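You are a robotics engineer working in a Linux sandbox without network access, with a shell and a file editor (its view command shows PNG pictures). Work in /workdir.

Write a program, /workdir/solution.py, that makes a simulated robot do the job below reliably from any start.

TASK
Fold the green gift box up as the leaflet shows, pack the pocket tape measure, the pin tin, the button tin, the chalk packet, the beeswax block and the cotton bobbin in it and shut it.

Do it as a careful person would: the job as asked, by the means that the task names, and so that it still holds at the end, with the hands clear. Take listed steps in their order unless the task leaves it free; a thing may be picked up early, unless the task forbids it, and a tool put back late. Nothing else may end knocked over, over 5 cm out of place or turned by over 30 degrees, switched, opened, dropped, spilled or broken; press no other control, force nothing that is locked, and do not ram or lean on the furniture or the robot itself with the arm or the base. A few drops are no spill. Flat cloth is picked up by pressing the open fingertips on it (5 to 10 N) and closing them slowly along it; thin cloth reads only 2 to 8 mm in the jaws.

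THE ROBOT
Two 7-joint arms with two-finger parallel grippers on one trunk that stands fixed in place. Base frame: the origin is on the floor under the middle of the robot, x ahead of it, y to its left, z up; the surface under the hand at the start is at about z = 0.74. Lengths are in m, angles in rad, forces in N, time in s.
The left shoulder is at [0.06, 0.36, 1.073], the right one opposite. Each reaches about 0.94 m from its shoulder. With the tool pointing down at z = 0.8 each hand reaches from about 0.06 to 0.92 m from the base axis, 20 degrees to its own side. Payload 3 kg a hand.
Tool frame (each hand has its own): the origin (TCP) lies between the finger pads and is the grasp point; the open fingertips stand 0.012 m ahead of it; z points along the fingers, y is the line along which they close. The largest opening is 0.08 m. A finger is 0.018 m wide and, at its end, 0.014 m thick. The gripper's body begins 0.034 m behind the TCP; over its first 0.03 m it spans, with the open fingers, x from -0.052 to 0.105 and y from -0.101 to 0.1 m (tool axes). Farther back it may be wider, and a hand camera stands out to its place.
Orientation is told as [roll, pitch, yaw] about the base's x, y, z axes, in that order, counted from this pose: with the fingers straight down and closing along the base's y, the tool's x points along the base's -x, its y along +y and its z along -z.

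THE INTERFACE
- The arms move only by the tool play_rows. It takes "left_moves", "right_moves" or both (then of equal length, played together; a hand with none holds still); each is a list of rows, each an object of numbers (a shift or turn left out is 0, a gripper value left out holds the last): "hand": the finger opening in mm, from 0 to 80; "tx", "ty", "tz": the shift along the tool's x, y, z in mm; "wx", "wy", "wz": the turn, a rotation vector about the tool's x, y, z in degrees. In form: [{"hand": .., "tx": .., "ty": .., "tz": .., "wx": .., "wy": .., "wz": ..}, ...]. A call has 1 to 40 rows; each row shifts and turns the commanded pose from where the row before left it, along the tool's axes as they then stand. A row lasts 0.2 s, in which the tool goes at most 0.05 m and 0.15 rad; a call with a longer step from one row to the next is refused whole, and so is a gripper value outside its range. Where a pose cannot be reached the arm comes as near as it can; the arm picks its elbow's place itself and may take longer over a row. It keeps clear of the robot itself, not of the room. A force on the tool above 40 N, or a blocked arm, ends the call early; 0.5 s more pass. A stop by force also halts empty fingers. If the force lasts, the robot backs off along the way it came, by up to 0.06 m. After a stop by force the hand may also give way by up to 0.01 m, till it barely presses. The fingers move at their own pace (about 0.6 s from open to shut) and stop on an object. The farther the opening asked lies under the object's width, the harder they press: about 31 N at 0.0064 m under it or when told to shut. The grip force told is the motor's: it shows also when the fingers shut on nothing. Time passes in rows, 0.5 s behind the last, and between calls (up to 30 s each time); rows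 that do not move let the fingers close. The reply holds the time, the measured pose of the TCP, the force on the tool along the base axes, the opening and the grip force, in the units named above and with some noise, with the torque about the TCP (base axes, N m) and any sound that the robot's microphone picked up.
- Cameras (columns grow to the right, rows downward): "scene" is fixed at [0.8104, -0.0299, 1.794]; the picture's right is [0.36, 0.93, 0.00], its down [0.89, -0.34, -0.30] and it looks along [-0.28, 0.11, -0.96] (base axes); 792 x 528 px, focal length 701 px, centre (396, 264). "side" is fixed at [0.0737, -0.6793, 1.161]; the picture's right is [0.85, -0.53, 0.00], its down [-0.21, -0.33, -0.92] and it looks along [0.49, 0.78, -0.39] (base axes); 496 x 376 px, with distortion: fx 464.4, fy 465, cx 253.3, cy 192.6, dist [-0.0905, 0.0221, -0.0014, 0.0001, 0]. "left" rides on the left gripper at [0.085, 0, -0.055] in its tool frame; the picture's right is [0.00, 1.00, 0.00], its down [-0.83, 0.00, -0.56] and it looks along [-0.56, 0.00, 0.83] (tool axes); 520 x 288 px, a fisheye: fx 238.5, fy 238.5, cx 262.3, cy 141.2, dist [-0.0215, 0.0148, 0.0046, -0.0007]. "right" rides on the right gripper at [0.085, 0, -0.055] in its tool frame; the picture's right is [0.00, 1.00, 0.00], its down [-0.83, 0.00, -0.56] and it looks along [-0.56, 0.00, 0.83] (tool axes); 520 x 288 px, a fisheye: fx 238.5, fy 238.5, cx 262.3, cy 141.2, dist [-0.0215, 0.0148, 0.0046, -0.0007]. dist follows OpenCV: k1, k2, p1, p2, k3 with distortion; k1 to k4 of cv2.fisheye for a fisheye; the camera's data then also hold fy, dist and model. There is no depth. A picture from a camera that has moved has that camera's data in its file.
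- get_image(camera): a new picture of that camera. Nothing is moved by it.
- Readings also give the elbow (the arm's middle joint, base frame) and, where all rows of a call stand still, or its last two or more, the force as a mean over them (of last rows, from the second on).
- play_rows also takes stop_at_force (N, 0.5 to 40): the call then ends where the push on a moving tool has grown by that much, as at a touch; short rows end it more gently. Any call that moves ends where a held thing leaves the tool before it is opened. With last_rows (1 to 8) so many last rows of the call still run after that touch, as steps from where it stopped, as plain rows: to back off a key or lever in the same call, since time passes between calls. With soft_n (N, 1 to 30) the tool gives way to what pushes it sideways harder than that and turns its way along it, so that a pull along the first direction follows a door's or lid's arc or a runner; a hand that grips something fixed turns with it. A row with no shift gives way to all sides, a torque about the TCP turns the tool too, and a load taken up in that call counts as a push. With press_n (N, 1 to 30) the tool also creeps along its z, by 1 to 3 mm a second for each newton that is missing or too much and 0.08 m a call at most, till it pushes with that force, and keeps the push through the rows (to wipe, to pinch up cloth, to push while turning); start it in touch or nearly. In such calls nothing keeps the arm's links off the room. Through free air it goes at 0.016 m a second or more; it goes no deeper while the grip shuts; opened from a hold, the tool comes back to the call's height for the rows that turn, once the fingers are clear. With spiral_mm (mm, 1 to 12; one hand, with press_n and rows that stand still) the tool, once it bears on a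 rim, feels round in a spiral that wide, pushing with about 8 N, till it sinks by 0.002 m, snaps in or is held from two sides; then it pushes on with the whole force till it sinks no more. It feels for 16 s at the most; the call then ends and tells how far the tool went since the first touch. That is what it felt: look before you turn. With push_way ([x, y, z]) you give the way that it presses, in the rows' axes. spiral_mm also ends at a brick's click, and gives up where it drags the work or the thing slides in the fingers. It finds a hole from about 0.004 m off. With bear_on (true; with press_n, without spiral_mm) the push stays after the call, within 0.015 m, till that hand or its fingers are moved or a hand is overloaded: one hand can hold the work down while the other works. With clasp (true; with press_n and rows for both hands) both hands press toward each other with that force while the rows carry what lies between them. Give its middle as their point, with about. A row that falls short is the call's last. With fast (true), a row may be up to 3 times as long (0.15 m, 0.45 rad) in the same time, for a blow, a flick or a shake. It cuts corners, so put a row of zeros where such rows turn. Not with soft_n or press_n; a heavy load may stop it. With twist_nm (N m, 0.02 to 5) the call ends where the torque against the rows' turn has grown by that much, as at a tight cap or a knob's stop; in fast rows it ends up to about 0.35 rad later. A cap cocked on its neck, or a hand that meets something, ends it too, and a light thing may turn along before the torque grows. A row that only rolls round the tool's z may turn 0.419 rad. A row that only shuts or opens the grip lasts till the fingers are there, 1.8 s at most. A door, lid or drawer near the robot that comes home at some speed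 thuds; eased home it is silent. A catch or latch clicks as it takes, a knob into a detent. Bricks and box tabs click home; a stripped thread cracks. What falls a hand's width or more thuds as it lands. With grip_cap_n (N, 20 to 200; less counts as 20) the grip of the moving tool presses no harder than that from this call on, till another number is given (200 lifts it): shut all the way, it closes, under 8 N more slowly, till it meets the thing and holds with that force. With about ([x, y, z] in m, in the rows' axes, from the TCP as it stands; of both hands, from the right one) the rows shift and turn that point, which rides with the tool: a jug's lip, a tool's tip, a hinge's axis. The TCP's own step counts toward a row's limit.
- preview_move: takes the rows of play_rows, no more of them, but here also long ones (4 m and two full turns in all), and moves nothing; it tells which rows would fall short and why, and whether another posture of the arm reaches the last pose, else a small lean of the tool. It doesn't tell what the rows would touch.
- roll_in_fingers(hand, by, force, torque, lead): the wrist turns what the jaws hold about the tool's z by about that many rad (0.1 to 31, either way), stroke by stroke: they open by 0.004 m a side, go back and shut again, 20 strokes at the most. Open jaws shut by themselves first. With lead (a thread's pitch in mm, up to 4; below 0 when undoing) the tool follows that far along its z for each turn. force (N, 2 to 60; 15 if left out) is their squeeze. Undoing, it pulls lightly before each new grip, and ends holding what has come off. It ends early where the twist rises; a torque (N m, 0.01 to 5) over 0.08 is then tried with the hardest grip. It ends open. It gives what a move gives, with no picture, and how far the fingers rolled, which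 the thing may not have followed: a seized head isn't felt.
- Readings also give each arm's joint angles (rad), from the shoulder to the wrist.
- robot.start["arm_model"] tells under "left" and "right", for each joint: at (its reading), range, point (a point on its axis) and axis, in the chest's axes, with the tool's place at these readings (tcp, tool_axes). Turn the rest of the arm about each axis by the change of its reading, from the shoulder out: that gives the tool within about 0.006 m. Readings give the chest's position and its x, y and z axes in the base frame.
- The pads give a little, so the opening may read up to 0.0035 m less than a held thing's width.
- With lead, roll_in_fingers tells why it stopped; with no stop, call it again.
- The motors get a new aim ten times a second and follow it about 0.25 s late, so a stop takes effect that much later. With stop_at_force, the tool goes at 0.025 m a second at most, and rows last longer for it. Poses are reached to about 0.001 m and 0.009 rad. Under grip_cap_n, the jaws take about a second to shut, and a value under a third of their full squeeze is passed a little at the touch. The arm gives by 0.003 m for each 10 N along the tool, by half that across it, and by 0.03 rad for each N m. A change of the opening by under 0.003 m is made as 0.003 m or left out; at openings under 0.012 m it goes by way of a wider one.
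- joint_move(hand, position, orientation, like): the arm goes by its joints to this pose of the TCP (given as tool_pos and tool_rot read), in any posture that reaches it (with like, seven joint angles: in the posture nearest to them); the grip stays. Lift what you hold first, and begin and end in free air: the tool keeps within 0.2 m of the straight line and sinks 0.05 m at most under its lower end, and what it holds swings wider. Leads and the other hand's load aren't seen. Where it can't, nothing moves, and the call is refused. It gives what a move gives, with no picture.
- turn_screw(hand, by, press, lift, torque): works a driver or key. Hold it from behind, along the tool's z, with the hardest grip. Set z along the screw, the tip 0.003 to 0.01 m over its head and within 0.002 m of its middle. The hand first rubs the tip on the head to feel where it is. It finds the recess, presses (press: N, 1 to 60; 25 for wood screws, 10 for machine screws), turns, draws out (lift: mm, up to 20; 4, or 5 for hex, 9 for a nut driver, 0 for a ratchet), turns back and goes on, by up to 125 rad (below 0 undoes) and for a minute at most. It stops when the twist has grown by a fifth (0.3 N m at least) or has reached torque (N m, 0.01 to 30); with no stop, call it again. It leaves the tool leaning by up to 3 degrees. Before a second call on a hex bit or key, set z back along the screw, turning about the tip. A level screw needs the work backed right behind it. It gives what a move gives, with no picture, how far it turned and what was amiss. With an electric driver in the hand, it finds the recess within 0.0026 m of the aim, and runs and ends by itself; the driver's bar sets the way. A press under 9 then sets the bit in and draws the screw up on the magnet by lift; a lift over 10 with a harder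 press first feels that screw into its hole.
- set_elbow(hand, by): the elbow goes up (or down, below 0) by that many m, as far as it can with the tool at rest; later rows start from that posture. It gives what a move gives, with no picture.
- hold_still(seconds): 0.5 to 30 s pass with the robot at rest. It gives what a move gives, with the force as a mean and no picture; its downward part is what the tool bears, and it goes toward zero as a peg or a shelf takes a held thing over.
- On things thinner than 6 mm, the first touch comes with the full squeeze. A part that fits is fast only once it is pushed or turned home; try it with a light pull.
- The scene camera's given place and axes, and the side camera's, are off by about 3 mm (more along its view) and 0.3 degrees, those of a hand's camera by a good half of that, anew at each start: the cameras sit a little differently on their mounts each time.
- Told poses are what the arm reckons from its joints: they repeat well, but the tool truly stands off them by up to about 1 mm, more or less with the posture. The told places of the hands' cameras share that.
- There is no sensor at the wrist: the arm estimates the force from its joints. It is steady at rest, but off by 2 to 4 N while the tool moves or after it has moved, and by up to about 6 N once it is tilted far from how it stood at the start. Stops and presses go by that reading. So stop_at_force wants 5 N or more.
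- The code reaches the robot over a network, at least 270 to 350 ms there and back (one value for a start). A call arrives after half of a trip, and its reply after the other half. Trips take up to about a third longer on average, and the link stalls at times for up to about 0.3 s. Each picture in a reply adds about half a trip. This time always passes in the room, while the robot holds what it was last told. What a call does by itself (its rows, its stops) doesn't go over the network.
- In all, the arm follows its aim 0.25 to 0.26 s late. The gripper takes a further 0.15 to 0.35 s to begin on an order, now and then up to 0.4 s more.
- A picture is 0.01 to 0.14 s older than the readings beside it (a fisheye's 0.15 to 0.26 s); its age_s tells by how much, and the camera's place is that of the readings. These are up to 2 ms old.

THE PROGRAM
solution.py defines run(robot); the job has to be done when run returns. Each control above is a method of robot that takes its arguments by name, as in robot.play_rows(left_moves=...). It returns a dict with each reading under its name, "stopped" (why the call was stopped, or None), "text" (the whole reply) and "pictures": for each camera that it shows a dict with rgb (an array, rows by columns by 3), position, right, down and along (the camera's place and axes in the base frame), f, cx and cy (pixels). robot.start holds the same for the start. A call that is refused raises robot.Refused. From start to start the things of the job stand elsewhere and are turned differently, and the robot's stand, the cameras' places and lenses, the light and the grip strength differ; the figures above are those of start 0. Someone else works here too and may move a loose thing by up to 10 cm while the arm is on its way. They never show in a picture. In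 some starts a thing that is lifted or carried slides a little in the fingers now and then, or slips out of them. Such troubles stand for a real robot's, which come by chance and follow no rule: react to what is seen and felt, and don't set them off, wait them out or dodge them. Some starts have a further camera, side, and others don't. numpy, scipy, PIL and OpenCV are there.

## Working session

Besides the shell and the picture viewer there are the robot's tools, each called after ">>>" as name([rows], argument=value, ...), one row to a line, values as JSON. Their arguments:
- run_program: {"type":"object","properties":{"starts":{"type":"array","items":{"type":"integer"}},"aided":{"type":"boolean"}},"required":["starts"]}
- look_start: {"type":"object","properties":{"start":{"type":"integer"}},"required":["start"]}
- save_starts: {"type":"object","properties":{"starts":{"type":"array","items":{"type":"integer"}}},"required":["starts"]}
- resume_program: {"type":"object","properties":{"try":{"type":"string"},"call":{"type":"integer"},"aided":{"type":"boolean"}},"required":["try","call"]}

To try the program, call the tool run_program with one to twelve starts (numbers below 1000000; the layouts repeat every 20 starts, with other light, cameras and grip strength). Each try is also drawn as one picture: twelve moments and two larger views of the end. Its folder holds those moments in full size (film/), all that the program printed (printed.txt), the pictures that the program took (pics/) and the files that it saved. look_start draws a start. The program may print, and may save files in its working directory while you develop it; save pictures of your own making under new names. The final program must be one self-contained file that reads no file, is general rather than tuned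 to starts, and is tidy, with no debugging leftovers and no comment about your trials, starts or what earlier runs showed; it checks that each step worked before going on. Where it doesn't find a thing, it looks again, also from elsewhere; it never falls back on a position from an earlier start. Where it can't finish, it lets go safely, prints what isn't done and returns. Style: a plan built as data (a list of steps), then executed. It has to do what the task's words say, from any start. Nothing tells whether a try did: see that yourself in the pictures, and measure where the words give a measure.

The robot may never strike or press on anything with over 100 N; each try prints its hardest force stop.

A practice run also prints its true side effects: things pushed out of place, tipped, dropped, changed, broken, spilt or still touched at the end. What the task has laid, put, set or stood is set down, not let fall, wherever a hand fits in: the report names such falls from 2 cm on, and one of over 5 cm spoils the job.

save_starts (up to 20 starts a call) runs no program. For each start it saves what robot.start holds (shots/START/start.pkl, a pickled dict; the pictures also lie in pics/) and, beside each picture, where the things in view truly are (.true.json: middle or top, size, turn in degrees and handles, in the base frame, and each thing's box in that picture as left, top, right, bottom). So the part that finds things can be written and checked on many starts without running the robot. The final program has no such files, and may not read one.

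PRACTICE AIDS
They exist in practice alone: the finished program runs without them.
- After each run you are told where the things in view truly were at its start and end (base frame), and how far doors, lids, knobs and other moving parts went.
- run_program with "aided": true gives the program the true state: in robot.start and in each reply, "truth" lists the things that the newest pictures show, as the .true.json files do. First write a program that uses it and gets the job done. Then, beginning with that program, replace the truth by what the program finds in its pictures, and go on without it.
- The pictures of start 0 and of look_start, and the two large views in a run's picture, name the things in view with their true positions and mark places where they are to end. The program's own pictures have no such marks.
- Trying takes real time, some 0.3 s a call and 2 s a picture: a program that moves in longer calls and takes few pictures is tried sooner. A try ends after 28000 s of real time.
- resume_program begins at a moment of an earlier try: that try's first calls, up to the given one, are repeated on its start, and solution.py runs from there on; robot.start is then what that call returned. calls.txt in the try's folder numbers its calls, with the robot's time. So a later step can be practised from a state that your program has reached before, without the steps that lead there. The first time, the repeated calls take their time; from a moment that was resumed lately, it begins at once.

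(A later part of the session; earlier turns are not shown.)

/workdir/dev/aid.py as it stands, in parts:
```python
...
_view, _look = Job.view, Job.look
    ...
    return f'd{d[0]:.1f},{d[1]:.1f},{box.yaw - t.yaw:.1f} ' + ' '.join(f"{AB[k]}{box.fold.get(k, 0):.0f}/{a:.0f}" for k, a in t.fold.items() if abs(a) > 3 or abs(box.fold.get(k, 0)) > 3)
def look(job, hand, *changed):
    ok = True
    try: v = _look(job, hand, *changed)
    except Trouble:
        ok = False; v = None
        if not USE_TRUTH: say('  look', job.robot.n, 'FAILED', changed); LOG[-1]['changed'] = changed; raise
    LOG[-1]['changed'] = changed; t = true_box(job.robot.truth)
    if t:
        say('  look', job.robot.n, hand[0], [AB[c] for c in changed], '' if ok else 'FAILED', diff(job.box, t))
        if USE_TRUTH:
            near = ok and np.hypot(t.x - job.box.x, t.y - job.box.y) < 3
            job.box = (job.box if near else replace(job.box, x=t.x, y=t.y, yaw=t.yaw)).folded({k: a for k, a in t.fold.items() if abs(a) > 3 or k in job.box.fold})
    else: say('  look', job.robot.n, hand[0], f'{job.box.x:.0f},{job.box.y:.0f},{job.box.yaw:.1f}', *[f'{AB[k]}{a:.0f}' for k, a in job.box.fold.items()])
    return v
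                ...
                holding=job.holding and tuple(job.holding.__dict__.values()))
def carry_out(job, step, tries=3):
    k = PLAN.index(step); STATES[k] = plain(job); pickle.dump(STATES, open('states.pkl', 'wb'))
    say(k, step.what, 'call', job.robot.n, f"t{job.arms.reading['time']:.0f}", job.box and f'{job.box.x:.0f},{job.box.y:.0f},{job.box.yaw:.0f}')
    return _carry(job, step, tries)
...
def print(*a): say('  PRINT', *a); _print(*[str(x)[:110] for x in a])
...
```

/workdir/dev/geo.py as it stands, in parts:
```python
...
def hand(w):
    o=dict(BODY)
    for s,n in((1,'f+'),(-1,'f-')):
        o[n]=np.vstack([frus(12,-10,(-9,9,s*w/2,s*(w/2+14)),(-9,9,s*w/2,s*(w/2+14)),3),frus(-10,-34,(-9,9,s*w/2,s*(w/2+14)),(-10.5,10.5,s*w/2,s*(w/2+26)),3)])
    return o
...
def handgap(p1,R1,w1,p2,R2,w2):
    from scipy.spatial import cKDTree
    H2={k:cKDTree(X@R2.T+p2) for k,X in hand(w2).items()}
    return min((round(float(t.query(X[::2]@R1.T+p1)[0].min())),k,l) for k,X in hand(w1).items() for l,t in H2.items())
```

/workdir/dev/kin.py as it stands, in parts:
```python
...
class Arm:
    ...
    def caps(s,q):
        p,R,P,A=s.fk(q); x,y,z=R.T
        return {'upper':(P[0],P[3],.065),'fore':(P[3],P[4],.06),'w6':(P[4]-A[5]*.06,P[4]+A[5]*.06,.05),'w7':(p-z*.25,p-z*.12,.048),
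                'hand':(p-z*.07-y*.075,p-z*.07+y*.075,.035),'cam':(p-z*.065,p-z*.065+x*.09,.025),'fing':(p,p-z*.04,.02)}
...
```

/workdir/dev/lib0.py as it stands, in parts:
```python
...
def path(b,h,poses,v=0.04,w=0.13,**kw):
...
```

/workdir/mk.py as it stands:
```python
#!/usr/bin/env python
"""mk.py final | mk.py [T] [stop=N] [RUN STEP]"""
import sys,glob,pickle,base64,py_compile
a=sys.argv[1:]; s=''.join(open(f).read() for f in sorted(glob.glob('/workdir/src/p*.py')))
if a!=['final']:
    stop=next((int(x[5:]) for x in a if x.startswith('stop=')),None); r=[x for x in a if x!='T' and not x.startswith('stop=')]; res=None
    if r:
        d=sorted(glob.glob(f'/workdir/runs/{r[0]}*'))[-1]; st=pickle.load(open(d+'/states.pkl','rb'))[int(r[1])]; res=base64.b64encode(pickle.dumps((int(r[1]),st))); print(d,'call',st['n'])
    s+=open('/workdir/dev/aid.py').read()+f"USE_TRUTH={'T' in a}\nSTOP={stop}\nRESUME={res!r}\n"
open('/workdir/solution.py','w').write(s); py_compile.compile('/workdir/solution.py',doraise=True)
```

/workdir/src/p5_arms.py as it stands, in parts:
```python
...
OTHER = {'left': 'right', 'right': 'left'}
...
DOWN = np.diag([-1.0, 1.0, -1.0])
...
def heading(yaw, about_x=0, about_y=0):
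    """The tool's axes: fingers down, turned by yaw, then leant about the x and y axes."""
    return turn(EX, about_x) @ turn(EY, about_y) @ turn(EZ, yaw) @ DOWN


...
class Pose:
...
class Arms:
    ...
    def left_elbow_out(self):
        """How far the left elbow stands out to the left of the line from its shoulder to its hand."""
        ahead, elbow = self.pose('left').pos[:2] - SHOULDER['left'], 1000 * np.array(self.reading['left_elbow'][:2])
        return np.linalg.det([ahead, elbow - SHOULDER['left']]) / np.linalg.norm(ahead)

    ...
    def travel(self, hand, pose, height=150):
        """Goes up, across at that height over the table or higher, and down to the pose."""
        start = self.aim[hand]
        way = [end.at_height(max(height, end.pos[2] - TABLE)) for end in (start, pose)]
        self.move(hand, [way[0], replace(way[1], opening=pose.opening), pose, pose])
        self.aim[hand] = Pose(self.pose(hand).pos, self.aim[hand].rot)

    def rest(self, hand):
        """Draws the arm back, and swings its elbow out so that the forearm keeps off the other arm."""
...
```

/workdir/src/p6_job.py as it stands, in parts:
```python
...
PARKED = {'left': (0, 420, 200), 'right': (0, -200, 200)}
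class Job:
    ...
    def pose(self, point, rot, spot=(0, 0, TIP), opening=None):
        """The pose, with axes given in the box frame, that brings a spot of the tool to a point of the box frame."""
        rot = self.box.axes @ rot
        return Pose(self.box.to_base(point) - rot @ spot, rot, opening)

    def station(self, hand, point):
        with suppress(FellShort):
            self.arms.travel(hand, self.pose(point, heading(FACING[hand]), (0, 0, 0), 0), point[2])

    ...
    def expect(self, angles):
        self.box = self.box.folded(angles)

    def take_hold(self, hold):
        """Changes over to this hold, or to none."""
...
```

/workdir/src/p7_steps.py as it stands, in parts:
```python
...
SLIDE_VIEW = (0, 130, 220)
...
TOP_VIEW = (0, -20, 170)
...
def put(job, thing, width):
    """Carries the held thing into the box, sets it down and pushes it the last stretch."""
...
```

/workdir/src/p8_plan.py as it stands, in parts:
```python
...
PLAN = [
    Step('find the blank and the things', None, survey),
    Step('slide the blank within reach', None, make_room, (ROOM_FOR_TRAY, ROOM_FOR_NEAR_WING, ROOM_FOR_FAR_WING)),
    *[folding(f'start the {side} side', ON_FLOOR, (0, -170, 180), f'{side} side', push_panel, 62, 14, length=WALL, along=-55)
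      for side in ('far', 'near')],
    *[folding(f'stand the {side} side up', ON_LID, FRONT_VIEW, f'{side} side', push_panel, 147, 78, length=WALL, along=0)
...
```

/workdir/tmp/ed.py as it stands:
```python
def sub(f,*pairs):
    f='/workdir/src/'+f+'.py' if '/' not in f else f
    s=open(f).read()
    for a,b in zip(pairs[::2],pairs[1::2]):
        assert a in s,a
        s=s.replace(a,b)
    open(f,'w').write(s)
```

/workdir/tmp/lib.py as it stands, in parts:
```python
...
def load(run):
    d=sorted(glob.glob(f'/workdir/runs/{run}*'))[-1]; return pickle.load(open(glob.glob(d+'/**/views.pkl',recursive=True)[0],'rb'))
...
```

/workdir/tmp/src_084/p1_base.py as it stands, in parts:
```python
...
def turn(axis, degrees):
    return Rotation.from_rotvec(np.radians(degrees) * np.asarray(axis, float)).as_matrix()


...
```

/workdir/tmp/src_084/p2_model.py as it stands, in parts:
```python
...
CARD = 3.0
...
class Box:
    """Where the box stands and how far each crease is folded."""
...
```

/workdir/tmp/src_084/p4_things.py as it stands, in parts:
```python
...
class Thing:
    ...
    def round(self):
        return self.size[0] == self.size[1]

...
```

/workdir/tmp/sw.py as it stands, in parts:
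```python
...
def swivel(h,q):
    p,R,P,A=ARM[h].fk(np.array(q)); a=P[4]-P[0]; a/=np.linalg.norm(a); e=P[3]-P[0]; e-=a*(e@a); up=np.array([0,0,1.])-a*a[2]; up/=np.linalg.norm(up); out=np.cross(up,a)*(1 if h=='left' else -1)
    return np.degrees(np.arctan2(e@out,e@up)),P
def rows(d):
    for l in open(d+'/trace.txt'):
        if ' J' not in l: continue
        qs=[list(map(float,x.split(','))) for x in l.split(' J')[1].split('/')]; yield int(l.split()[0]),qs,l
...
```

```bash
cd /workdir && sed -n 290,521p src/p7_steps.py; cat src/p8_plan.py
```

```text
    def on_lid(*states):
        return [tip(*lid_point(wall, lid, along), lean) for wall, lid, along, lean in states]

    for bite in (0, 1.5, 3, None):
        job.station(hand, station)
        job.look(hand, 'back wall', 'flap')
        if job.angle('back wall') > 25:
            return
        if bite is None:
            raise Trouble('the back wall does not rise')
        arms.travel(hand, tip(340, 90))
        arms.move(hand, [tip(335, 8)])
        arms.move(hand, [tip(*(FLAP_Y, 0) + np.array(free_edge(angle, FLAP)), 11, 12) for angle in range(25, 81, 5)], 10)
        arms.move(hand, [tip(286, 30, 11), tip(286, 14, 11), tip(287, 5, 11), tip(287, 0.8)], 3)
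        arms.move(hand, [tip(283 - bite, 0.8)], 1)
        arms.wait(3)
        arms.move(hand, [at(angle) for angle in (*sweep(0.7, 5, 0.7), *sweep(6, 32, 2))])
        arms.move(hand, [at(32, 28)], 4)
        arms.move(hand, on_lid((45, 13, 126, 50), (61, 12, 127, 40), (78, 12, 128, 30), (91, 16, 130, 25)), 8)
        arms.wait(5)
        arms.move(hand, on_lid((75, 12, 132, 30), (60, 10, 134, 40), (40, 5, 135, 50)), 12)
        arms.move(hand, [tip(280, 100, 50), tip(350, 200, 20)])
        job.expect({'lid': 5, 'flap': 52})


# ---------------------------------------------------------------- packing

TOP_VIEW = (0, -20, 170)
REACH = 790         # of the right wrist from its shoulder, seen from above


@dataclass
class Grip:
    yaw: float
    lean: float         # of the wrist toward the camera's side, which adds reach
    width: float        # of the thing between the fingers
    spare: float        # of the opening over that width

    def pose(self, middle, height):
        return Pose(np.array([*middle, TABLE + height]), heading(self.yaw) @ turn(EY, -self.lean), self.width + self.spare)


def room_at(job, points, without):
    """How far each point is from the box, the leaflet and the things on the table other than one."""
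    heights, local = points[:, 2] - TABLE, job.box.to_box(points)
    gaps = [np.max([abs(local[:, 0]) - FLOOR_X - 2, abs(local[:, 1] - 110) - 194, heights - WALL - 2], 0)]
    if len(job.leaflet):
        gaps.append(cdist(points[:, :2], job.leaflet).min(1) + 0.5 * heights)
    for other in THINGS:
        if other is not without and other.name in job.places:
            gaps.append(np.maximum(cdist(points[:, :2], [job.places[other.name].middle])[:, 0] - other.radius, heights - other.size[2]))
    return np.min(gaps, 0)


def choose_grip(job, thing, place):
    """The grip that is within reach and keeps best clear; if it can be, an upright one across the thing's width."""
    x, y = place.middle - SHOULDER['right']
    usual = np.degrees(np.arctan2(y, x)) + 10
    if thing.round:
        ways = [(usual + turned, thing.size[1]) for turned in range(-90, 91, 15)]
    else:
        ways = [(usual + wrap(place.yaw + turned - usual, 180), width) for turned, width in ((0, thing.size[1]), (90, thing.size[0]))]

    def merit(grip):
        pose, sides = grip.pose(place.middle, thing.size[2] + 1), np.array([1, -1])
        fingers = block((-9, 0, 9), np.outer(sides, (pose.opening / 2, pose.opening / 2 + FINGER)).ravel(), (TIP,))
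        knuckles = block((-11, 11), sides * (pose.opening / 2 + 26), (-30,))
        body = np.vstack([block((-25, 25), range(-100, 101, 25), (-35,)), block((-52, 75, 105), (-20, 20), (-44,))])
        fingers, body = (room_at(job, part @ pose.rot.T + pose.pos, thing).min() for part in (np.vstack([fingers, knuckles]), body))
        beyond = np.linalg.norm((pose.pos - 219 * pose.rot[:, 2])[:2] - SHOULDER['right']) - REACH
        return (min(fingers, 10) + min(body, 10) + 4 * min(fingers, body, 0) - 3 * max(beyond, 0) + 0.1 * grip.spare
                - 0.1 * grip.lean - 16 * (not packs(grip, thing)) - 0.01 * abs(grip.yaw - job.box.yaw - thing.grip))

    return max((Grip(yaw, lean, width, spare) for yaw, width in ways for lean in (0, 10, 18, 25) for spare in (10, 16, 24)), key=merit)


def packs(grip, thing):
    return grip.lean == 0 and grip.width == thing.size[1]


def set_down(job, pose, opening):
    """Lowers what the right hand holds to this pose or till it touches, and lets it go."""
    job.arms.move('right', [pose.shifted(24 * EZ)], 20)
    job.arms.move('right', [pose], 5, stop_at_force=8)
    job.arms.jaws('right', opening, 3)


def shift_aside(job, thing, place, grip):
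    """Sets the held thing down on a free spot nearby, where a better grip can be had."""
    spots = level_grid(np.median(job.edge[:, 0]) + 70 if len(job.edge) else 500, 720, -380, 100, TABLE, 15).reshape(-1, 3)
    beyond = np.linalg.norm(spots[:, :2] - SHOULDER['right'], axis=1) - REACH + 60
    merits = np.minimum(room_at(job, spots, thing), 75) - np.maximum(beyond, 0) - 0.1 * np.linalg.norm(spots[:, :2] - place.middle, axis=1)
    middle = spots[merits.argmax(), :2]
    down = replace(grip.pose(middle, thing.size[2] + 1), opening=None)
    job.arms.move('right', [job.arms.aim['right'].at_height(60), down.at_height(60)], 20)
    set_down(job, down, grip.width + 16)
    job.arms.rise('right', 80, 20)
    job.places[thing.name] = replace(place, middle=middle)


def pick(job, thing):
    """Takes the thing off the table with a grip that packs it. Returns the width of the grip."""
    arms, hand = job.arms, 'right'
    for _ in range(7):
        if thing.name not in job.places:
            locate_things(job, [thing])
        place = job.places.pop(thing.name)
        grip = choose_grip(job, thing, place)
        reach = place.middle + 45 * np.array([cos(grip.yaw), sin(grip.yaw)]) - SHOULDER[hand]
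        view = look_from(job, hand, *SHOULDER[hand] + reach * min(1, REACH / np.linalg.norm(reach)), 125, grip.yaw)
        seen = find_thing(view, thing, place.middle, 160)
        if not seen:
            continue
        turned = 0 if thing.round else wrap(seen.yaw - place.yaw, 180)
        if np.linalg.norm(seen.middle - place.middle) > 12 or abs(turned) > 12:
            job.places[thing.name] = seen
            continue
        grip.yaw += turned
        grasp = grip.pose(seen.middle, thing.size[2] + 1)
        arms.move(hand, [replace(grasp.at_height(85), opening=grasp.opening), grasp.shifted(42 * EZ), grasp.shifted(40 * EZ)], 25)
        if not arms.move(hand, [grasp], 5, stop_at_force=9):
            arms.jaws(hand, 0, 7, grip_cap_n=20)
            width = arms.opening(hand)
            if -5 < width - grip.width < 4:
                if packs(grip, thing):
                    return width
                shift_aside(job, thing, seen, grip)
                continue
            arms.jaws(hand, grasp.opening, 3)
        arms.rise(hand, 80, 20)
    raise Trouble(f'the {thing.name} cannot be picked up')


def put(job, thing, width):
    """Carries the held thing into the box, sets it down and pushes it the last stretch."""
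    arms, hand = job.arms, 'right'
    rot, (x, y), height = heading(thing.grip), thing.goal, thing.size[2] + 1 + CARD

    def at(x, z, opening=None):
        return job.pose((x, y, z), rot, (0, 0, 0), opening)

    origin, above = arms.aim[hand], at(x - thing.nudge, 84)
    try:
        arms.move(hand, [origin.at_height(84)], 20)
        arms.move(hand, [above, above], 25)
        if arms.opening(hand) < width - 8:
            raise Slipped(f'the {thing.name} slipped out of the fingers')
        set_down(job, at(x - thing.nudge, height), width + 8)
    except Trouble:
        if abs(arms.opening(hand) - width) < 4:
            arms.travel(hand, origin.at_height(84), 84)
            set_down(job, origin, width + 12)
        raise
    on_floor = arms.pose(hand).pos[2] < TABLE + height + 6
    arms.rise(hand, 20, 10)
    if thing.nudge and on_floor:
        way = np.sign(thing.nudge)
        end = x - way * (thing.size[1] / 2 + FINGER)
        start = end - thing.nudge - 5 * way
        arms.move(hand, [at(start, height + 19, 0)] + [at(start, height + 19)] * 2, 8)
        arms.move(hand, [at(start, 23), at(end, 23), at(end - 4 * way, 23)], 6)
    arms.rise(hand, 90)


def packed(job, thing):
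    """Whether the thing shows inside the box."""
    job.station('right', TOP_VIEW)
    view = job.look('right')
    job.looked = 'right', TOP_VIEW
    mask = view.coloured(*thing.colour) if thing.colour else (view.hsv[..., 1] < 0.25) & (view.hsv[..., 2] > 0.45)
    mask = cv2.morphologyEx(np.uint8(mask), cv2.MORPH_OPEN, np.ones((5, 5)))
    inside = job.box.to_base(level_grid(-86, 86, -72, 76, CARD + thing.size[2], 2))
    return 4 * view.marks(mask, inside).sum() > 0.35 * (thing.size[0] - 2 * thing.rim) * (thing.size[1] - 2 * thing.rim)


def pack(job, thing):
    if job.looked == ('right', TOP_VIEW) or not packed(job, thing):
        put(job, thing, pick(job, thing))
        if not packed(job, thing):
            raise Trouble(f'the {thing.name} does not show in the box')


# ---------------------------------------------------------------- shutting

def shut(job):
    """The left hand brings the lid down while the right one tucks the flap in behind the front wall."""
    arms = job.arms

    def on_lid(wall, lid, along, lean, opening=0, pad=False):
        return job.pose((0, *lid_point(wall, lid, along)), heading(0, -lean), (0, -opening / 2 - FINGER * (not pad), TIP), opening)

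    def astride(lid, back=0):
        """One finger on the lid, the other behind the back wall, which keeps the box from sliding."""
        slope = 90 - lid
        roll = slope + np.degrees(np.arcsin((1.5 - (2.6 + back) * sin(slope) + 12.8 * cos(slope)) / 80))
        return job.pose((0, 84.3 + back, 38.7), heading(0, -roll), (0, 40, TIP), 80)

    def on_flap(lid, flap, along, away=0):
        way = 90 + lid + flap
        y, z = (lid_point(90, lid, FLAP_Y - LID_Y, 0) + along * np.array([cos(way), sin(way)])
                + (CARD / 2 + away) * np.array([sin(way), -cos(way)]))
        return from_front(y, z)

    def from_front(y, z):
        return job.pose((0, y, z), heading(90, 35), (-9, 0, TIP), 0)

    job.take_hold(replace(ON_FRONT_WALL, force=15))
    arms.travel('left', job.pose((0, 335, 200), heading(0, -20), opening=0), 200)
    arms.move('left', [job.pose((0, 290, 120), heading(0, -45), (0, -FINGER, TIP)), on_lid(30, 6, 128, 52)])
    arms.move('left', [on_lid(50, 8, 128, 50), on_lid(70, 10, 128, 40), on_lid(90, 14, 128, 30), on_lid(91, 34, 128, 20)], 8)
    job.holding = None
    arms.move('right', [arms.pose('right').shifted(job.box.axes @ way) for way in ((0, -3, 8), (0, -150, 20))], 15)
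    arms.move('left', [on_lid(90, lid, 128, 20) for lid in range(38, 69, 5)], 5)
    arms.move('left', [on_lid(90, 69, 128 - 0.62 * opening, 15, opening) for opening in range(0, 81, 4)])
    arms.move('left', [on_lid(90, 69, 64, 21, 80, True), astride(69, 7), astride(69)], 2)
    arms.move('right', [from_front(-150, 130), on_flap(69, 52, 32, 13)], 25)
    arms.move('right', [on_flap(69, flap, along) for flap, along in ((52, 32), (65, 31), (80, 29.5), (95, 28), (108, 26))], 3)
    for lid, along in ((72, 24), (76, 20.5)):
        arms.play({'right': arms.aim['right'].line_to(on_flap(lid, 108, along), 0, 5),
                   'left': arms.aim['left'].line_to(astride(lid), 0, 5)})
    arms.move('right', [from_front(-90, 72)], 5)
    arms.move('right', [from_front(-200, 130)])
    blocked = arms.move('left', [astride(lid) for lid in (80, 85, 90, 92)], 3, stop_at_force=14)
    arms.wait(0.5 if blocked else 6)
    arms.move('left', [arms.aim['left'].shifted(job.box.axes @ (0, 10, 20))], 5)
    arms.rise('left', 160)
    job.expect({'back wall': 88, 'lid': 92, 'flap': 88})
    job.station('left', PARKED['left'])
    job.station('right', (0, -130, 200))
    job.look('right', 'lid')
    if job.angle('back wall') + job.angle('lid') < 174:
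        raise Trouble('the lid does not stay shut')


# ---------------------------------------------------------------- the plan

ON_FLOOR = Hold('left', (0, 58, 0), 28, 22)
ON_LID = Hold('left', (0, 152, 0), 26, 18)
ON_LID_ROOT = Hold('right', (0, 152, 0), 27, 18)
ON_FRONT_WALL = Hold('right', (0, -79, 50), 18, 30)

FRONT_VIEW, BACK_VIEW, LID_VIEW = (0, -90, 190), (0, 170, 190), (0, 330, 190)

ROOM_FOR_TRAY = Room([(162, -55), (0, -210)], [(0, 130)], [(238, -65), (238, 0)], [(x, y) for x in (-10, 10) for y in (-205, -222)])
ROOM_FOR_NEAR_WING = Room([(0, 93)], [(-150, 135), (-151, 316), (-145, 250)], [(135, 214)], [])
ROOM_FOR_FAR_WING = Room([(0, 93)], [(0, 250)], [(226, 255)], [])


@dataclass
class Step:
    what: str
    hold: Hold
    action: callable
    arguments: tuple = ()
    options: dict = field(default_factory=dict)


def folding(what, hold, station, name, push, top, least, **how):
    return Step(what, hold, fold, (OTHER[hold.hand], station, name, push, top, least), how)


PLAN = [
    Step('find the blank and the things', None, survey),
    Step('slide the blank within reach', None, make_room, (ROOM_FOR_TRAY, ROOM_FOR_NEAR_WING, ROOM_FOR_FAR_WING)),
    *[folding(f'start the {side} side', ON_FLOOR, (0, -170, 180), f'{side} side', push_panel, 62, 14, length=WALL, along=-55)
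      for side in ('far', 'near')],
    *[folding(f'stand the {side} side up', ON_LID, FRONT_VIEW, f'{side} side', push_panel, 147, 78, length=WALL, along=0)
      for side in ('near', 'far')],
    *[folding(f'turn the {side} front ear in', ON_LID, FRONT_VIEW, f'{side} front ear', push_ear, 140, 72)
      for side in ('far', 'near')],
    Step('fold the front wall over the ears', ON_LID, fold_front, (FRONT_VIEW,)),
    Step('slide the near wing within reach', None, make_room, (ROOM_FOR_NEAR_WING, ROOM_FOR_FAR_WING)),
    *[folding(f'turn the {side} back ear in', ON_FRONT_WALL, BACK_VIEW, f'{side} back ear', push_ear, 140, 72)
      for side in ('near', 'far')],
    folding('crease the near wing', ON_LID_ROOT, LID_VIEW, 'near wing', push_panel, 161, 88, length=WING, along=250),
    Step('slide the far wing within reach', ON_LID_ROOT, make_room, (ROOM_FOR_FAR_WING,)),
    folding('crease the far wing', ON_LID_ROOT, LID_VIEW, 'far wing', push_panel, 161, 88, length=WING, along=250),
    folding('start the flap', ON_LID_ROOT, LID_VIEW, 'flap', push_panel, 55, 14, length=FLAP, along=0),
    Step('raise the back wall', ON_FRONT_WALL, raise_back, ((0, 330, 260),)),
    *[Step(f'pack the {thing.name}', None, pack, (thing,)) for thing in THINGS],
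    Step('shut the lid', None, shut),
]


def carry_out(job, step, tries=4):
    for attempt in range(1, tries + 1):
        try:
            if job.box and job.arms.left_elbow_out() < 110:
                job.take_hold(None)
                job.arms.rest('left')
            job.take_hold(step.hold)
            return step.action(job, *step.arguments, **step.options)
        except (Trouble, job.robot.Refused) as trouble:
            print(f'{step.what}: {trouble}')
            job.clear()
            if attempt == tries:
                raise


def run(robot):
    job = Job(robot)
    for number, step in enumerate(PLAN):
        try:
            carry_out(job, step)
        except (Trouble, robot.Refused):
            print('Not done:', '; '.join(left.what for left in PLAN[number:]))
            return
    print('The box is folded, packed and shut.')
```

```bash
cd /workdir && cat tmp/fake.py tmp/lib.py tmp/ed.py lg.py tmp/sw.py; cat dev/kin.py | head -80
```

```text
"""kinematic dry run: which poses are out of reach, smallest hand gap"""
exec(open('tmp/lib.py').read())
sys.path.insert(0,'dev'); import kin, geo
ST=pickle.load(open('shots/11/start.pkl','rb')); ARM={h:kin.Arm(ST,h) for h in OTHER}
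Arms.bear=lambda *a:None
class Fake:
    Refused=RuntimeError
    def __init__(s,gaps): s.start=ST; s.r={**ST,'text':'heard: click, click'}; s.q={h:np.array(ST[h+'_joint angles']) for h in OTHER}; s.bad={}; s.what=''; s.gaps=gaps; s.n=0
    def play_rows(s,**kw):
        s.n+=1; rows={h:kw.get(h+'_moves',[]) for h in OTHER}
        for h in OTHER:
            p=np.array(s.r[h+'_tool_pos']); R=Rotation.from_euler('xyz',s.r[h+'_tool_rot']).as_matrix()@DOWN
            for k,r in enumerate(rows[h]):
                assert np.linalg.norm([r['tx'],r['ty'],r['tz']])<=50 and np.linalg.norm([r['wx'],r['wy'],r['wz']])<8.5
                p=p+R@[r['tx'],r['ty'],r['tz']]/1000; R=R@turn([r['wx'],r['wy'],r['wz']],1)
                if 'hand' in r: s.r[h+'_grip_width']=max(r['hand'],6)/1000
                if k%3==2 or k==len(rows[h])-1:
                    s.q[h],e=ARM[h].ik(s.q[h],p,R,12)
                    if e>0.003: s.bad[s.what+' '+h[0]]=max(s.bad.get(s.what+' '+h[0],0),round(e*1000))
                    if s.gaps:
                        o=OTHER[h]; po=np.array(s.r[o+'_tool_pos'])
                        if np.linalg.norm(p-po)<0.3:
                            g=geo.handgap(p*1000,R,s.r[h+'_grip_width']*1000,po*1000,Rotation.from_euler('xyz',s.r[o+'_tool_rot']).as_matrix()@DOWN,s.r[o+'_grip_width']*1000)
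                            if g[0]<28: s.bad[s.what+' gap']=min(s.bad.get(s.what+' gap',(99,)),g)
            s.r[h+'_tool_pos']=p; s.r[h+'_tool_rot']=Rotation.from_matrix(R@DOWN).as_euler('xyz')
        return dict(s.r)
    def hold_still(s,**k): return dict(s.r)
def dry(x,y,yaw,gaps=False):
    f=Fake(gaps); job=Job(f); job.box=Box(x,y,yaw); st={}
    def look(hand,*ch):
        for c in ch: job.expect({c:st.get(c,0)})
    job.look=look
    job.station('left',PARKED['left']); job.station('right',PARKED['right'])
    for step in PLAN:
        f.what=step.what
        if step.action in(survey,make_room): continue
        try:
            job.take_hold(step.hold)
            if step.action is fold:
                h,sta,name,push,top,least=step.arguments; job.station(h,sta); push(job,h,name,top,6.5,**step.options); job.station(h,sta); st[name]=0.58*top-3; job.expect(st)
            elif step.action is raise_back:
                n=[0]
                def lk(hand,*c): job.expect({'back wall':43*n[0]}); n[0]=1
                job.look=lk; step.action(job,*step.arguments); job.look=lambda *a:None
            elif step.action is pack:
                th=step.arguments[0]; job.arms.travel('right',Pose(np.array([550,-150,760.]),heading(45),th.size[1])); put(job,th,th.size[1])
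            else: step.action(job,*step.arguments)
        except Trouble as t: f.bad[step.what+' T']=str(t)
    return f.bad
if __name__=='__main__':
    a=list(map(float,sys.argv[1:]))
    for i in range(0,len(a),3): print(a[i:i+3],dry(*a[i:i+3],gaps=len(a)==3))
import sys,json,pickle,time,glob
exec(''.join(open(f).read() for f in sorted(glob.glob('/workdir/src/p*.py')))+open('/workdir/dev/aid.py').read().split('class Spy')[0])
def load(run):
    d=sorted(glob.glob(f'/workdir/runs/{run}*'))[-1]; return pickle.load(open(glob.glob(d+'/**/views.pkl',recursive=True)[0],'rb'))
def mk(e,mount=None):
    p={**e['picture'],'rgb':cv2.imdecode(e['picture']['rgb'],1)}; m=mount if mount is not None else e['mount'] if e['mount'] is not None else np.zeros(6)
    v=View(p,m); v.free=np.unpackbits(e['free'])[:v.free.size].reshape(v.free.shape).copy(); return v
def draw(v,box=None,text='',k=1.5,box2=None):
    im=np.array(v.picture['rgb'])[:,:,::-1].astype(float); im=255*(im/255)**0.75; im[v.free==0]*=(0.7,0.7,1.0); im=cv2.resize(im.astype(np.uint8),None,fx=k,fy=k,interpolation=cv2.INTER_CUBIC)
    for b,c in ((box,(0,0,255)),(box2,(255,255,0))):
        if b:
            n,p,w=silhouette(v,b)
            for u in v.project(b.place(n,p)): cv2.circle(im,tuple(np.int32(((u+0.5)*k-0.5)*16)),14,c,-1,8,4)
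    cv2.putText(im,text,(5,18),0,0.6,(0,255,255),2); return im
def sheet(ims,cols=2):
    h,w=max(i.shape[0] for i in ims),max(i.shape[1] for i in ims); o=np.zeros((h*-(-len(ims)//cols),w*cols,3),np.uint8)
    for k,i in enumerate(ims): o[k//cols*h:k//cols*h+i.shape[0],k%cols*w:k%cols*w+i.shape[1]]=i
    cv2.imwrite('/workdir/tmp/a.jpg',o)
def diff(box, t):
    d = t.to_box((box.x, box.y, TABLE))
    return f'd{d[0]:.1f},{d[1]:.1f},{box.yaw - t.yaw:.1f} ' + ' '.join(f"{AB[k]}{box.fold.get(k, 0):.0f}/{a:.0f}" for k, a in t.fold.items() if abs(a) > 3 or abs(box.fold.get(k, 0)) > 3)
def sub(f,*pairs):
    f='/workdir/src/'+f+'.py' if '/' not in f else f
    s=open(f).read()
    for a,b in zip(pairs[::2],pairs[1::2]):
        assert a in s,a
        s=s.replace(a,b)
    open(f,'w').write(s)
#!/usr/bin/env python
"""lg.py RUN [from step [to step]] : short log"""
import sys,glob,re
for d in sorted(glob.glob(f'/workdir/runs/{sys.argv[1]}*')):
    print('==',d[14:]); on=len(sys.argv)<3; o=''
    for l in open(d+'/log.txt'):
        l=l.rstrip()
        if l[0].isdigit():
            on=len(sys.argv)<3 or (int(l.split()[0])>=int(sys.argv[2]) and (len(sys.argv)<4 or int(l.split()[0])<=int(sys.argv[3])))
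        if not on: continue
        l=re.sub(r'(force )?stops so far.*','',l); l=re.sub(r'hardest press.*','',l)
        if re.fullmatch(r'\s*! \d+\s*',l): continue
        l=re.sub(r'hand out of reach, approached as far as the arm can','OOR',l); l=re.sub(r'\(the readings.*','',l); l=re.sub(r'\bnp\.float64|array','',l)
        if l.startswith('  look'):
            w=l.split(); keep=[x for x in w[3:] if not re.match(r'[a-zA-Z]+(-?\d+)/(-?\d+)$',x) or abs(eval(re.sub('[a-zA-Z]','',x).replace('/','-')))>3 or repr(re.match('[a-zA-Z]+',x)[0]) in l]
            o+=' |'+w[1]+w[2]+' '+' '.join(x for x in keep if x[0] not in "['"); continue
        o+='\n'+l[:190]
    print(o[1:])
import sys,re,pickle,numpy as np,glob
sys.path.insert(0,'dev'); import kin
ST=pickle.load(open('shots/11/start.pkl','rb')); ARM={h:kin.Arm(ST,h) for h in('left','right')}
def swivel(h,q):
    p,R,P,A=ARM[h].fk(np.array(q)); a=P[4]-P[0]; a/=np.linalg.norm(a); e=P[3]-P[0]; e-=a*(e@a); up=np.array([0,0,1.])-a*a[2]; up/=np.linalg.norm(up); out=np.cross(up,a)*(1 if h=='left' else -1)
    return np.degrees(np.arctan2(e@out,e@up)),P
def rows(d):
    for l in open(d+'/trace.txt'):
        if ' J' not in l: continue
        qs=[list(map(float,x.split(','))) for x in l.split(' J')[1].split('/')]; yield int(l.split()[0]),qs,l
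if __name__=='__main__':
  for d in sorted(glob.glob(f'runs/{sys.argv[1]}*')):
    steps={int(re.search(r'call (\d+)',l)[1]):l.split()[0] for l in open(d+'/log.txt') if l[0].isdigit()}
    cur='0'; o={}
    for n,qs,l in rows(d):
        cur=steps[max(k for k in steps if k<n)]
        g=kin.gap(ARM['left'].caps(np.array(qs[0])),ARM['right'].caps(np.array(qs[1])))
        o.setdefault(cur,[]).append((swivel('left',qs[0])[0],swivel('right',qs[1])[0],g[0]*1000))
    print(d[-3:],' '.join(f"{k}:{np.min(v,0)[0]:.0f}..{np.max(v,0)[0]:.0f}/{np.min(v,0)[1]:.0f}..{np.max(v,0)[1]:.0f}g{np.min(v,0)[2]:.0f}" for k,v in o.items()))
import numpy as np,pickle
from scipy.spatial.transform import Rotation as Rot
def rod(a,t):
    K=np.array([[0,-a[2],a[1]],[a[2],0,-a[0]],[-a[1],a[0],0]]); return np.eye(3)+np.sin(t)*K+(1-np.cos(t))*K@K
class Arm:
    def __init__(s,start,h):
        m=start['arm_model'][h]; c=np.array(start['chest position'])
        s.at=np.array(m['at']); s.rng=np.array(m['range']); s.pt=np.array(m['point'])+c; s.ax=np.array(m['axis']); s.ax/=np.linalg.norm(s.ax,axis=1)[:,None]
        s.tcp=np.array(m['tcp'])+c; s.R=np.array(m['tool_axes']).T
    def fk(s,q):
        R=np.eye(3); t=np.zeros(3); P=[];A=[]
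        for i in range(7):
            P.append(R@s.pt[i]+t); A.append(R@s.ax[i])
            Ri=rod(s.ax[i],q[i]-s.at[i]); t=t+R@(s.pt[i]-Ri@s.pt[i]); R=R@Ri
        return R@s.tcp+t,R@s.R,np.array(P),np.array(A)
    def ik(s,q,p,R,it=30):
        q=q.copy()
        for _ in range(it):
            p0,R0,P,A=s.fk(q); e=np.r_[p-p0,Rot.from_matrix(R@R0.T).as_rotvec()*0.3]
            if np.linalg.norm(e)<1e-4: break
            J=np.vstack([np.cross(A,p0-P).T,A.T*0.3])
            free=np.ones(7)
            for k in range(3):
                Jf=J*free; dq=Jf.T@np.linalg.solve(Jf@Jf.T+1e-4*np.eye(6),e)
                bad=(q+dq<s.rng[:,0])|(q+dq>s.rng[:,1])
                if not (bad&(free>0)).any(): break
                free[bad]=0
            q=np.clip(q+dq*min(1,0.3/max(1e-9,abs(dq).max())),s.rng[:,0],s.rng[:,1])
        return q,np.linalg.norm(e)
    def follow(s,q,p,R,n=12):
        p0,R0,_,_=s.fk(q); rv=Rot.from_matrix(R0.T@R).as_rotvec()
        for k in range(1,n+1): q,e=s.ik(q,p0+(p-p0)*k/n,R0@Rot.from_rotvec(rv*k/n).as_matrix())
        return q,e
    def caps(s,q):
        p,R,P,A=s.fk(q); x,y,z=R.T
        return {'upper':(P[0],P[3],.065),'fore':(P[3],P[4],.06),'w6':(P[4]-A[5]*.06,P[4]+A[5]*.06,.05),'w7':(p-z*.25,p-z*.12,.048),
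                'hand':(p-z*.07-y*.075,p-z*.07+y*.075,.035),'cam':(p-z*.065,p-z*.065+x*.09,.025),'fing':(p,p-z*.04,.02)}
def segd(a,b,c,d):
    t=np.linspace(0,1,15)[:,None]; X=a+(b-a)*t; v=d-c; u=np.clip((X-c)@v/(v@v+1e-12),0,1)[:,None]
    return np.linalg.norm(X-c-v*u,axis=1).min()
def gap(c1,c2):
    return min((segd(a[0],a[1],b[0],b[1])-a[2]-b[2],k,l) for k,a in c1.items() for l,b in c2.items())
```

```bash
cd /workdir && python - <<'E'
exec(open('tmp/ed.py').read())
sub('/workdir/dev/aid.py',"def look(job, hand, *changed):","def look(job, hand, *changed, **kw):","_look(job, hand, *changed)","_look(job, hand, *changed, **kw)","def carry_out(job, step, tries=3):","def carry_out(job, step, tries=4):")
E
cat > tmp/fake.py <<'E'
"""kinematic dry run: which poses are out of reach, smallest hand gap"""
exec(open('tmp/lib.py').read())
sys.path.insert(0,'dev'); sys.path.insert(0,'tmp'); import kin, geo, sw
ST=pickle.load(open('shots/11/start.pkl','rb')); ARM={h:kin.Arm(ST,h) for h in OTHER}
Arms.bear=lambda *a:None
class Fake:
    Refused=RuntimeError
    def __init__(s,gaps): s.start=ST; s.r={**ST,'text':'heard: click, click','stopped':None}; s.q={h:np.array(ST[h+'_joint angles']) for h in OTHER}; s.bad={}; s.what=''; s.gaps=gaps; s.n=0; s.info={}; s.rows=0
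    def upd(s,h):
        s.r[h+'_joint angles']=s.q[h].copy(); s.r[h+'_elbow']=ARM[h].fk(s.q[h])[2][3]
    def joint_move(s,hand,position,orientation,like):
        R=Rotation.from_euler('xyz',orientation).as_matrix()@DOWN
        s.q[hand],e=ARM[hand].ik(np.array(like),np.array(position),R); assert e<1e-3,e
        s.r[hand+'_tool_pos']=np.array(position); s.r[hand+'_tool_rot']=orientation; s.upd(hand); s.info.setdefault(s.what,{}).setdefault('jm',[]).append(hand[0]); return dict(s.r)
    def play_rows(s,**kw):
        s.n+=1; rows={h:kw.get(h+'_moves',[]) for h in OTHER}; s.rows+=max(map(len,rows.values()))
        for h in OTHER:
            p=np.array(s.r[h+'_tool_pos']); R=Rotation.from_euler('xyz',s.r[h+'_tool_rot']).as_matrix()@DOWN
            for k,r in enumerate(rows[h]):
                assert np.linalg.norm([r['tx'],r['ty'],r['tz']])<=50 and np.linalg.norm([r['wx'],r['wy'],r['wz']])<8.5
                p=p+R@[r['tx'],r['ty'],r['tz']]/1000; R=R@turn([r['wx'],r['wy'],r['wz']],1)
                if 'hand' in r: s.r[h+'_grip_width']=max(r['hand'],getattr(s,'width',6))/1000
                if k%2==1 or k==len(rows[h])-1:
                    s.q[h],e=ARM[h].ik(s.q[h],p,R,12)
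                    if e>0.003: s.bad[s.what+' '+h[0]]=max(s.bad.get(s.what+' '+h[0],0),round(e*1000))
                    I=s.info.setdefault(s.what,{}); I.setdefault(h,[]).append(sw.swivel(h,s.q[h])[0])
                    I.setdefault('lim'+h[0],[]).append(np.minimum(s.q[h]-ARM[h].rng[:,0],ARM[h].rng[:,1]-s.q[h]))
                    I.setdefault('g',[]).append(kin.gap(ARM['left'].caps(s.q['left']),ARM['right'].caps(s.q['right']))[0]*1000)
                    if s.gaps:
                        o=OTHER[h]; po=np.array(s.r[o+'_tool_pos'])
                        if np.linalg.norm(p-po)<0.3:
                            g=geo.handgap(p*1000,R,s.r[h+'_grip_width']*1000,po*1000,Rotation.from_euler('xyz',s.r[o+'_tool_rot']).as_matrix()@DOWN,s.r[o+'_grip_width']*1000)
                            if g[0]<28: s.bad[s.what+' gap']=min(s.bad.get(s.what+' gap',(99,)),g)
            s.r[h+'_tool_pos']=p; s.r[h+'_tool_rot']=Rotation.from_matrix(R@DOWN).as_euler('xyz'); s.upd(h)
        return dict(s.r)
    def hold_still(s,**k): return dict(s.r)
class NoView:
    is_card=None
    def marks(s,*a): return np.zeros(3)
def dry(x,y,yaw,gaps=False):
    f=Fake(gaps); job=Job(f); job.box=Box(x,y,yaw); st={}
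    def look(hand,*ch,**k):
        for c in ch: job.expect({c:st.get(c,0)})
    job.look=look; job.view=lambda c:NoView()
    job.station('left',PARKED['left']); job.station('right',PARKED['right'])
    for n,step in enumerate(PLAN):
        f.what=str(n)
        if step.action is survey: continue
        try:
            eo=job.arms.left_elbow_out(); f.info.setdefault(f.what,{})['eo']=round(eo)
            if eo<110: job.take_hold(None); job.arms.rest('left')
            job.take_hold(step.hold)
            if step.action is make_room:
                job.take_hold(None); job.station('right',PARKED['right']); job.station('left',SLIDE_VIEW); job.arms.travel('left',job.pose((103, 214, CARD + 2), heading(0), opening=76)); job.station('left',SLIDE_VIEW)
            elif step.action is fold:
                h,sta,name,push,top,least=step.arguments; job.station(h,sta); push(job,h,name,top,6.5,**step.options); job.station(h,sta); st[name]=0.58*top-3; job.expect(st)
            elif step.action is raise_back:
                n=[0]
                def lk(hand,*c,**k): job.expect({'back wall':43*n[0]}); n[0]=1
                job.look=lk; step.action(job,*step.arguments); job.look=lambda *a,**k:None
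            elif step.action is pack:
                th=step.arguments[0]; f.width=th.size[1]; job.arms.travel('right',Pose(np.array([550,-150,760.]),heading(45),th.size[1])); put(job,th,th.size[1]); f.width=6; job.station('right',TOP_VIEW)
            elif step.action is fold_front:
                job.arms.clicks=0; f.r['text']=''; 
                try: step.action(job,*step.arguments)
                except Trouble: pass
            else: step.action(job,*step.arguments)
        except Trouble as t: f.bad[step.what+' T']=str(t)
    o=[]
    for k,I in f.info.items():
        o.append(f"{k}:eo{I.get('eo')}"+''.join(f" {h[0]}{min(I[h]):.0f}..{max(I[h]):.0f}"+(lambda m:f'(q{m.argmin()+1} {m.min():.2f})' if m.min()<0.1 else '')(np.min(I['lim'+h[0]],0)) for h in OTHER if h in I)+(f" g{min(I['g']):.0f}" if 'g' in I and min(I['g'])<60 else '')+(' JM'+''.join(I['jm']) if 'jm' in I else ''))
    return f.bad,' | '.join(o)
if __name__=='__main__':
    a=list(map(float,sys.argv[1:]))
    for i in range(0,len(a),3): print(a[i:i+3],*dry(*a[i:i+3],gaps=len(a)==3),sep='\n')
E
./mk.py final && time python tmp/fake.py 480 120 0 430 70 0 520 180 -4 450 200 4
```

```text
[480.0, 120.0, 0.0]
{}
:eoNone l0..1 r-2..1 | 1:eo6 l-16..48 r1..1 JMl | 2:eo-84 l-20..48 r1..13 JMl | 3:eo188 r-1..14 | 4:eo188 l22..33 r2..16 | 5:eo172 r12..28 | 6:eo172 r7..15 | 7:eo172 r-5..14(q7 0.03) | 8:eo172 r2..11 | 9:eo172 l-27..28 r1..2 | 10:eo-85 l-20..50(q7 0.04) r1..21 g32 JMl | 11:eo243 l29..50 g32 | 12:eo228 l44..60(q4 0.07) r8..20 g45 | 13:eo220 l5..44 r1..15 | 14:eo130 l27..44 r2..19 g45 | 15:eo148 l-8..27 g44 | 16:eo-46 l-17..71 r7..25 JMl | 17:eo194 r4..24 | 18:eo194 r4..17 | 19:eo194 r5..16 | 20:eo194 r5..20 | 21:eo194 r6..21 | 22:eo194 r7..16 | 23:eo194 l-19..47(q1 0.01) r12..35 g59
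[430.0, 70.0, 0.0]
{'10 l': 42, '12 l': 39}
:eoNone l-0..5 r-2..-1 | 1:eo28 l-22..49 r-1..-1 JMl | 2:eo-100 l-21..49(q1 0.06) r-2..11 JMl | 3:eo155 r-10..21 | 4:eo155 l19..27(q1 0.09) r-8..16 | 5:eo139 r16..36 | 6:eo139 r11..24 | 7:eo139 r-23..11(q7 0.02) | 8:eo139 r-9..5 | 9:eo139 l-15..25 r-2..6 | 10:eo132 l-39..43(q6 0.00) r-7..3 g32 | 11:eo152 l9..37(q1 0.02) g32 | 12:eo191 l40..67(q4 0.01) r-11..-2 g45 | 13:eo255 l9..52 r-8..5 | 14:eo166 l35..50 r-10..2 g45 | 15:eo200 l-17..39 g44 | 16:eo-77 l-20..71 r-7..-3 JMl | 17:eo197 r-14..-2 | 18:eo197 r-15..-7 | 19:eo197 r-15..-7 | 20:eo197 r-16..-8 | 21:eo197 r-16..-8 | 22:eo197 r-21..-8 | 23:eo197 l11..59(q1 0.01) r-9..6 g6
[520.0, 180.0, -4.0]
{}
:eoNone l-2..1 r-2..3 | 1:eo-11 l-1..48 r3..3 JMl | 2:eo121 l18..33 r3..16 | 3:eo201 r4..11 | 4:eo201 l18..33 r4..16 | 5:eo184 r11..24 | 6:eo184 r1..12 | 7:eo184 r-6..12 | 8:eo184 r3..13 | 9:eo184 l-35..29 r4..4 | 10:eo-56 l-19..48(q6 0.03) r5..23 g32 JMl | 11:eo0 l-2..48 r9..23 g32 JMl | 12:eo164 l25..43 r12..23 g45 | 13:eo143 l-10..26 r4..18 | 14:eo-53 l-19..55 r6..22 g43 JMl | 15:eo195 l23..40 g44 | 16:eo173 l31..65 r11..24 | 17:eo156 r4..24 | 18:eo156 r5..19 | 19:eo156 r6..19 | 20:eo156 r6..22 | 21:eo156 r7..23 | 22:eo156 r8..19 | 23:eo156 l-7..45 r16..35 g59
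[450.0, 200.0, 4.0]
{'10 l': 94, '12 l': 43}
:eoNone l0..3 r-3..3 | 1:eo17 l-20..48 r3..3 JMl | 2:eo-106 l-21..48 r3..16 JMl | 3:eo200 r3..12 | 4:eo200 l26..40 r4..17 | 5:eo190 r13..27 | 6:eo190 r5..14 | 7:eo190 r-3..15 | 8:eo190 r5..15 | 9:eo190 l-20..36 r4..6 | 10:eo180 l-15..49(q4 0.01) r6..25 g32 | 11:eo-69 l-18..51 r10..25 g32 JMl | 12:eo-81 l-21..55(q4 0.00) r14..25 g45 JMl | 13:eo195 l-21..39 r5..21 | 14:eo183 l37..50 r6..25 g45 | 15:eo199 l-12..38 g44 | 16:eo-60 l-18..71 r13..26 JMl | 17:eo214 r6..26 | 18:eo214 r6..24 | 19:eo214 r7..24 | 20:eo214 r8..28 | 21:eo214 r9..28 | 22:eo214 r9..25 | 23:eo214 l-20..46(q3 0.02) r21..40 g59
real	0m15.350s
user	0m15.112s
sys	0m0.045s
```

```bash
cd /workdir && for d in runs/084_start*; do echo $d $(grep -E '^(1|2|10|14|15|17) ' $d/log.txt | awk '{print $1":"$NF}'); done
```

```text
runs/084_start200 1:571,203,-5 2:492,228,-3 10:494,197,-3 14:497,200,-4 15:498,201,-3
runs/084_start201 1:544,173,33 2:504,190,4 10:508,192,5 14:507,185,1 15:510,189,2 17:510,183,2
runs/084_start202 1:577,107,1 2:497,141,-0 10:502,142,1
runs/084_start203 1:625,157,13 2:526,161,2 10:529,164,3 14:531,164,2 15:531,164,3
runs/084_start205 1:589,187,-24 2:535,161,-8 10:541,162,-8 14:537,153,-3 15:540,156,-2 17:539,149,-2
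runs/084_start206 1:466,35,12 2:445,97,12 10:493,179,4 14:482,192,6 15:484,195,6 17:484,192,6
runs/084_start207 1:571,37,0 2:520,111,9 10:526,113,9 14:529,113,9
runs/084_start209 1:563,164,25 2:503,211,-1 10:498,194,-1 14:499,197,-2 15:499,198,-1
runs/084_start210 1:540,230,-50 2:457,205,-12
runs/084_start213 1:601,271,30 2:542,223,-2
runs/084_start216 1:511,207,19 2:438,214,7 10:484,196,0
runs/084_start217 1:465,271,-8 2:465,271,-8 10:460,215,-13 14:461,217,-13 15:461,218,-12 17:459,213,-12
```

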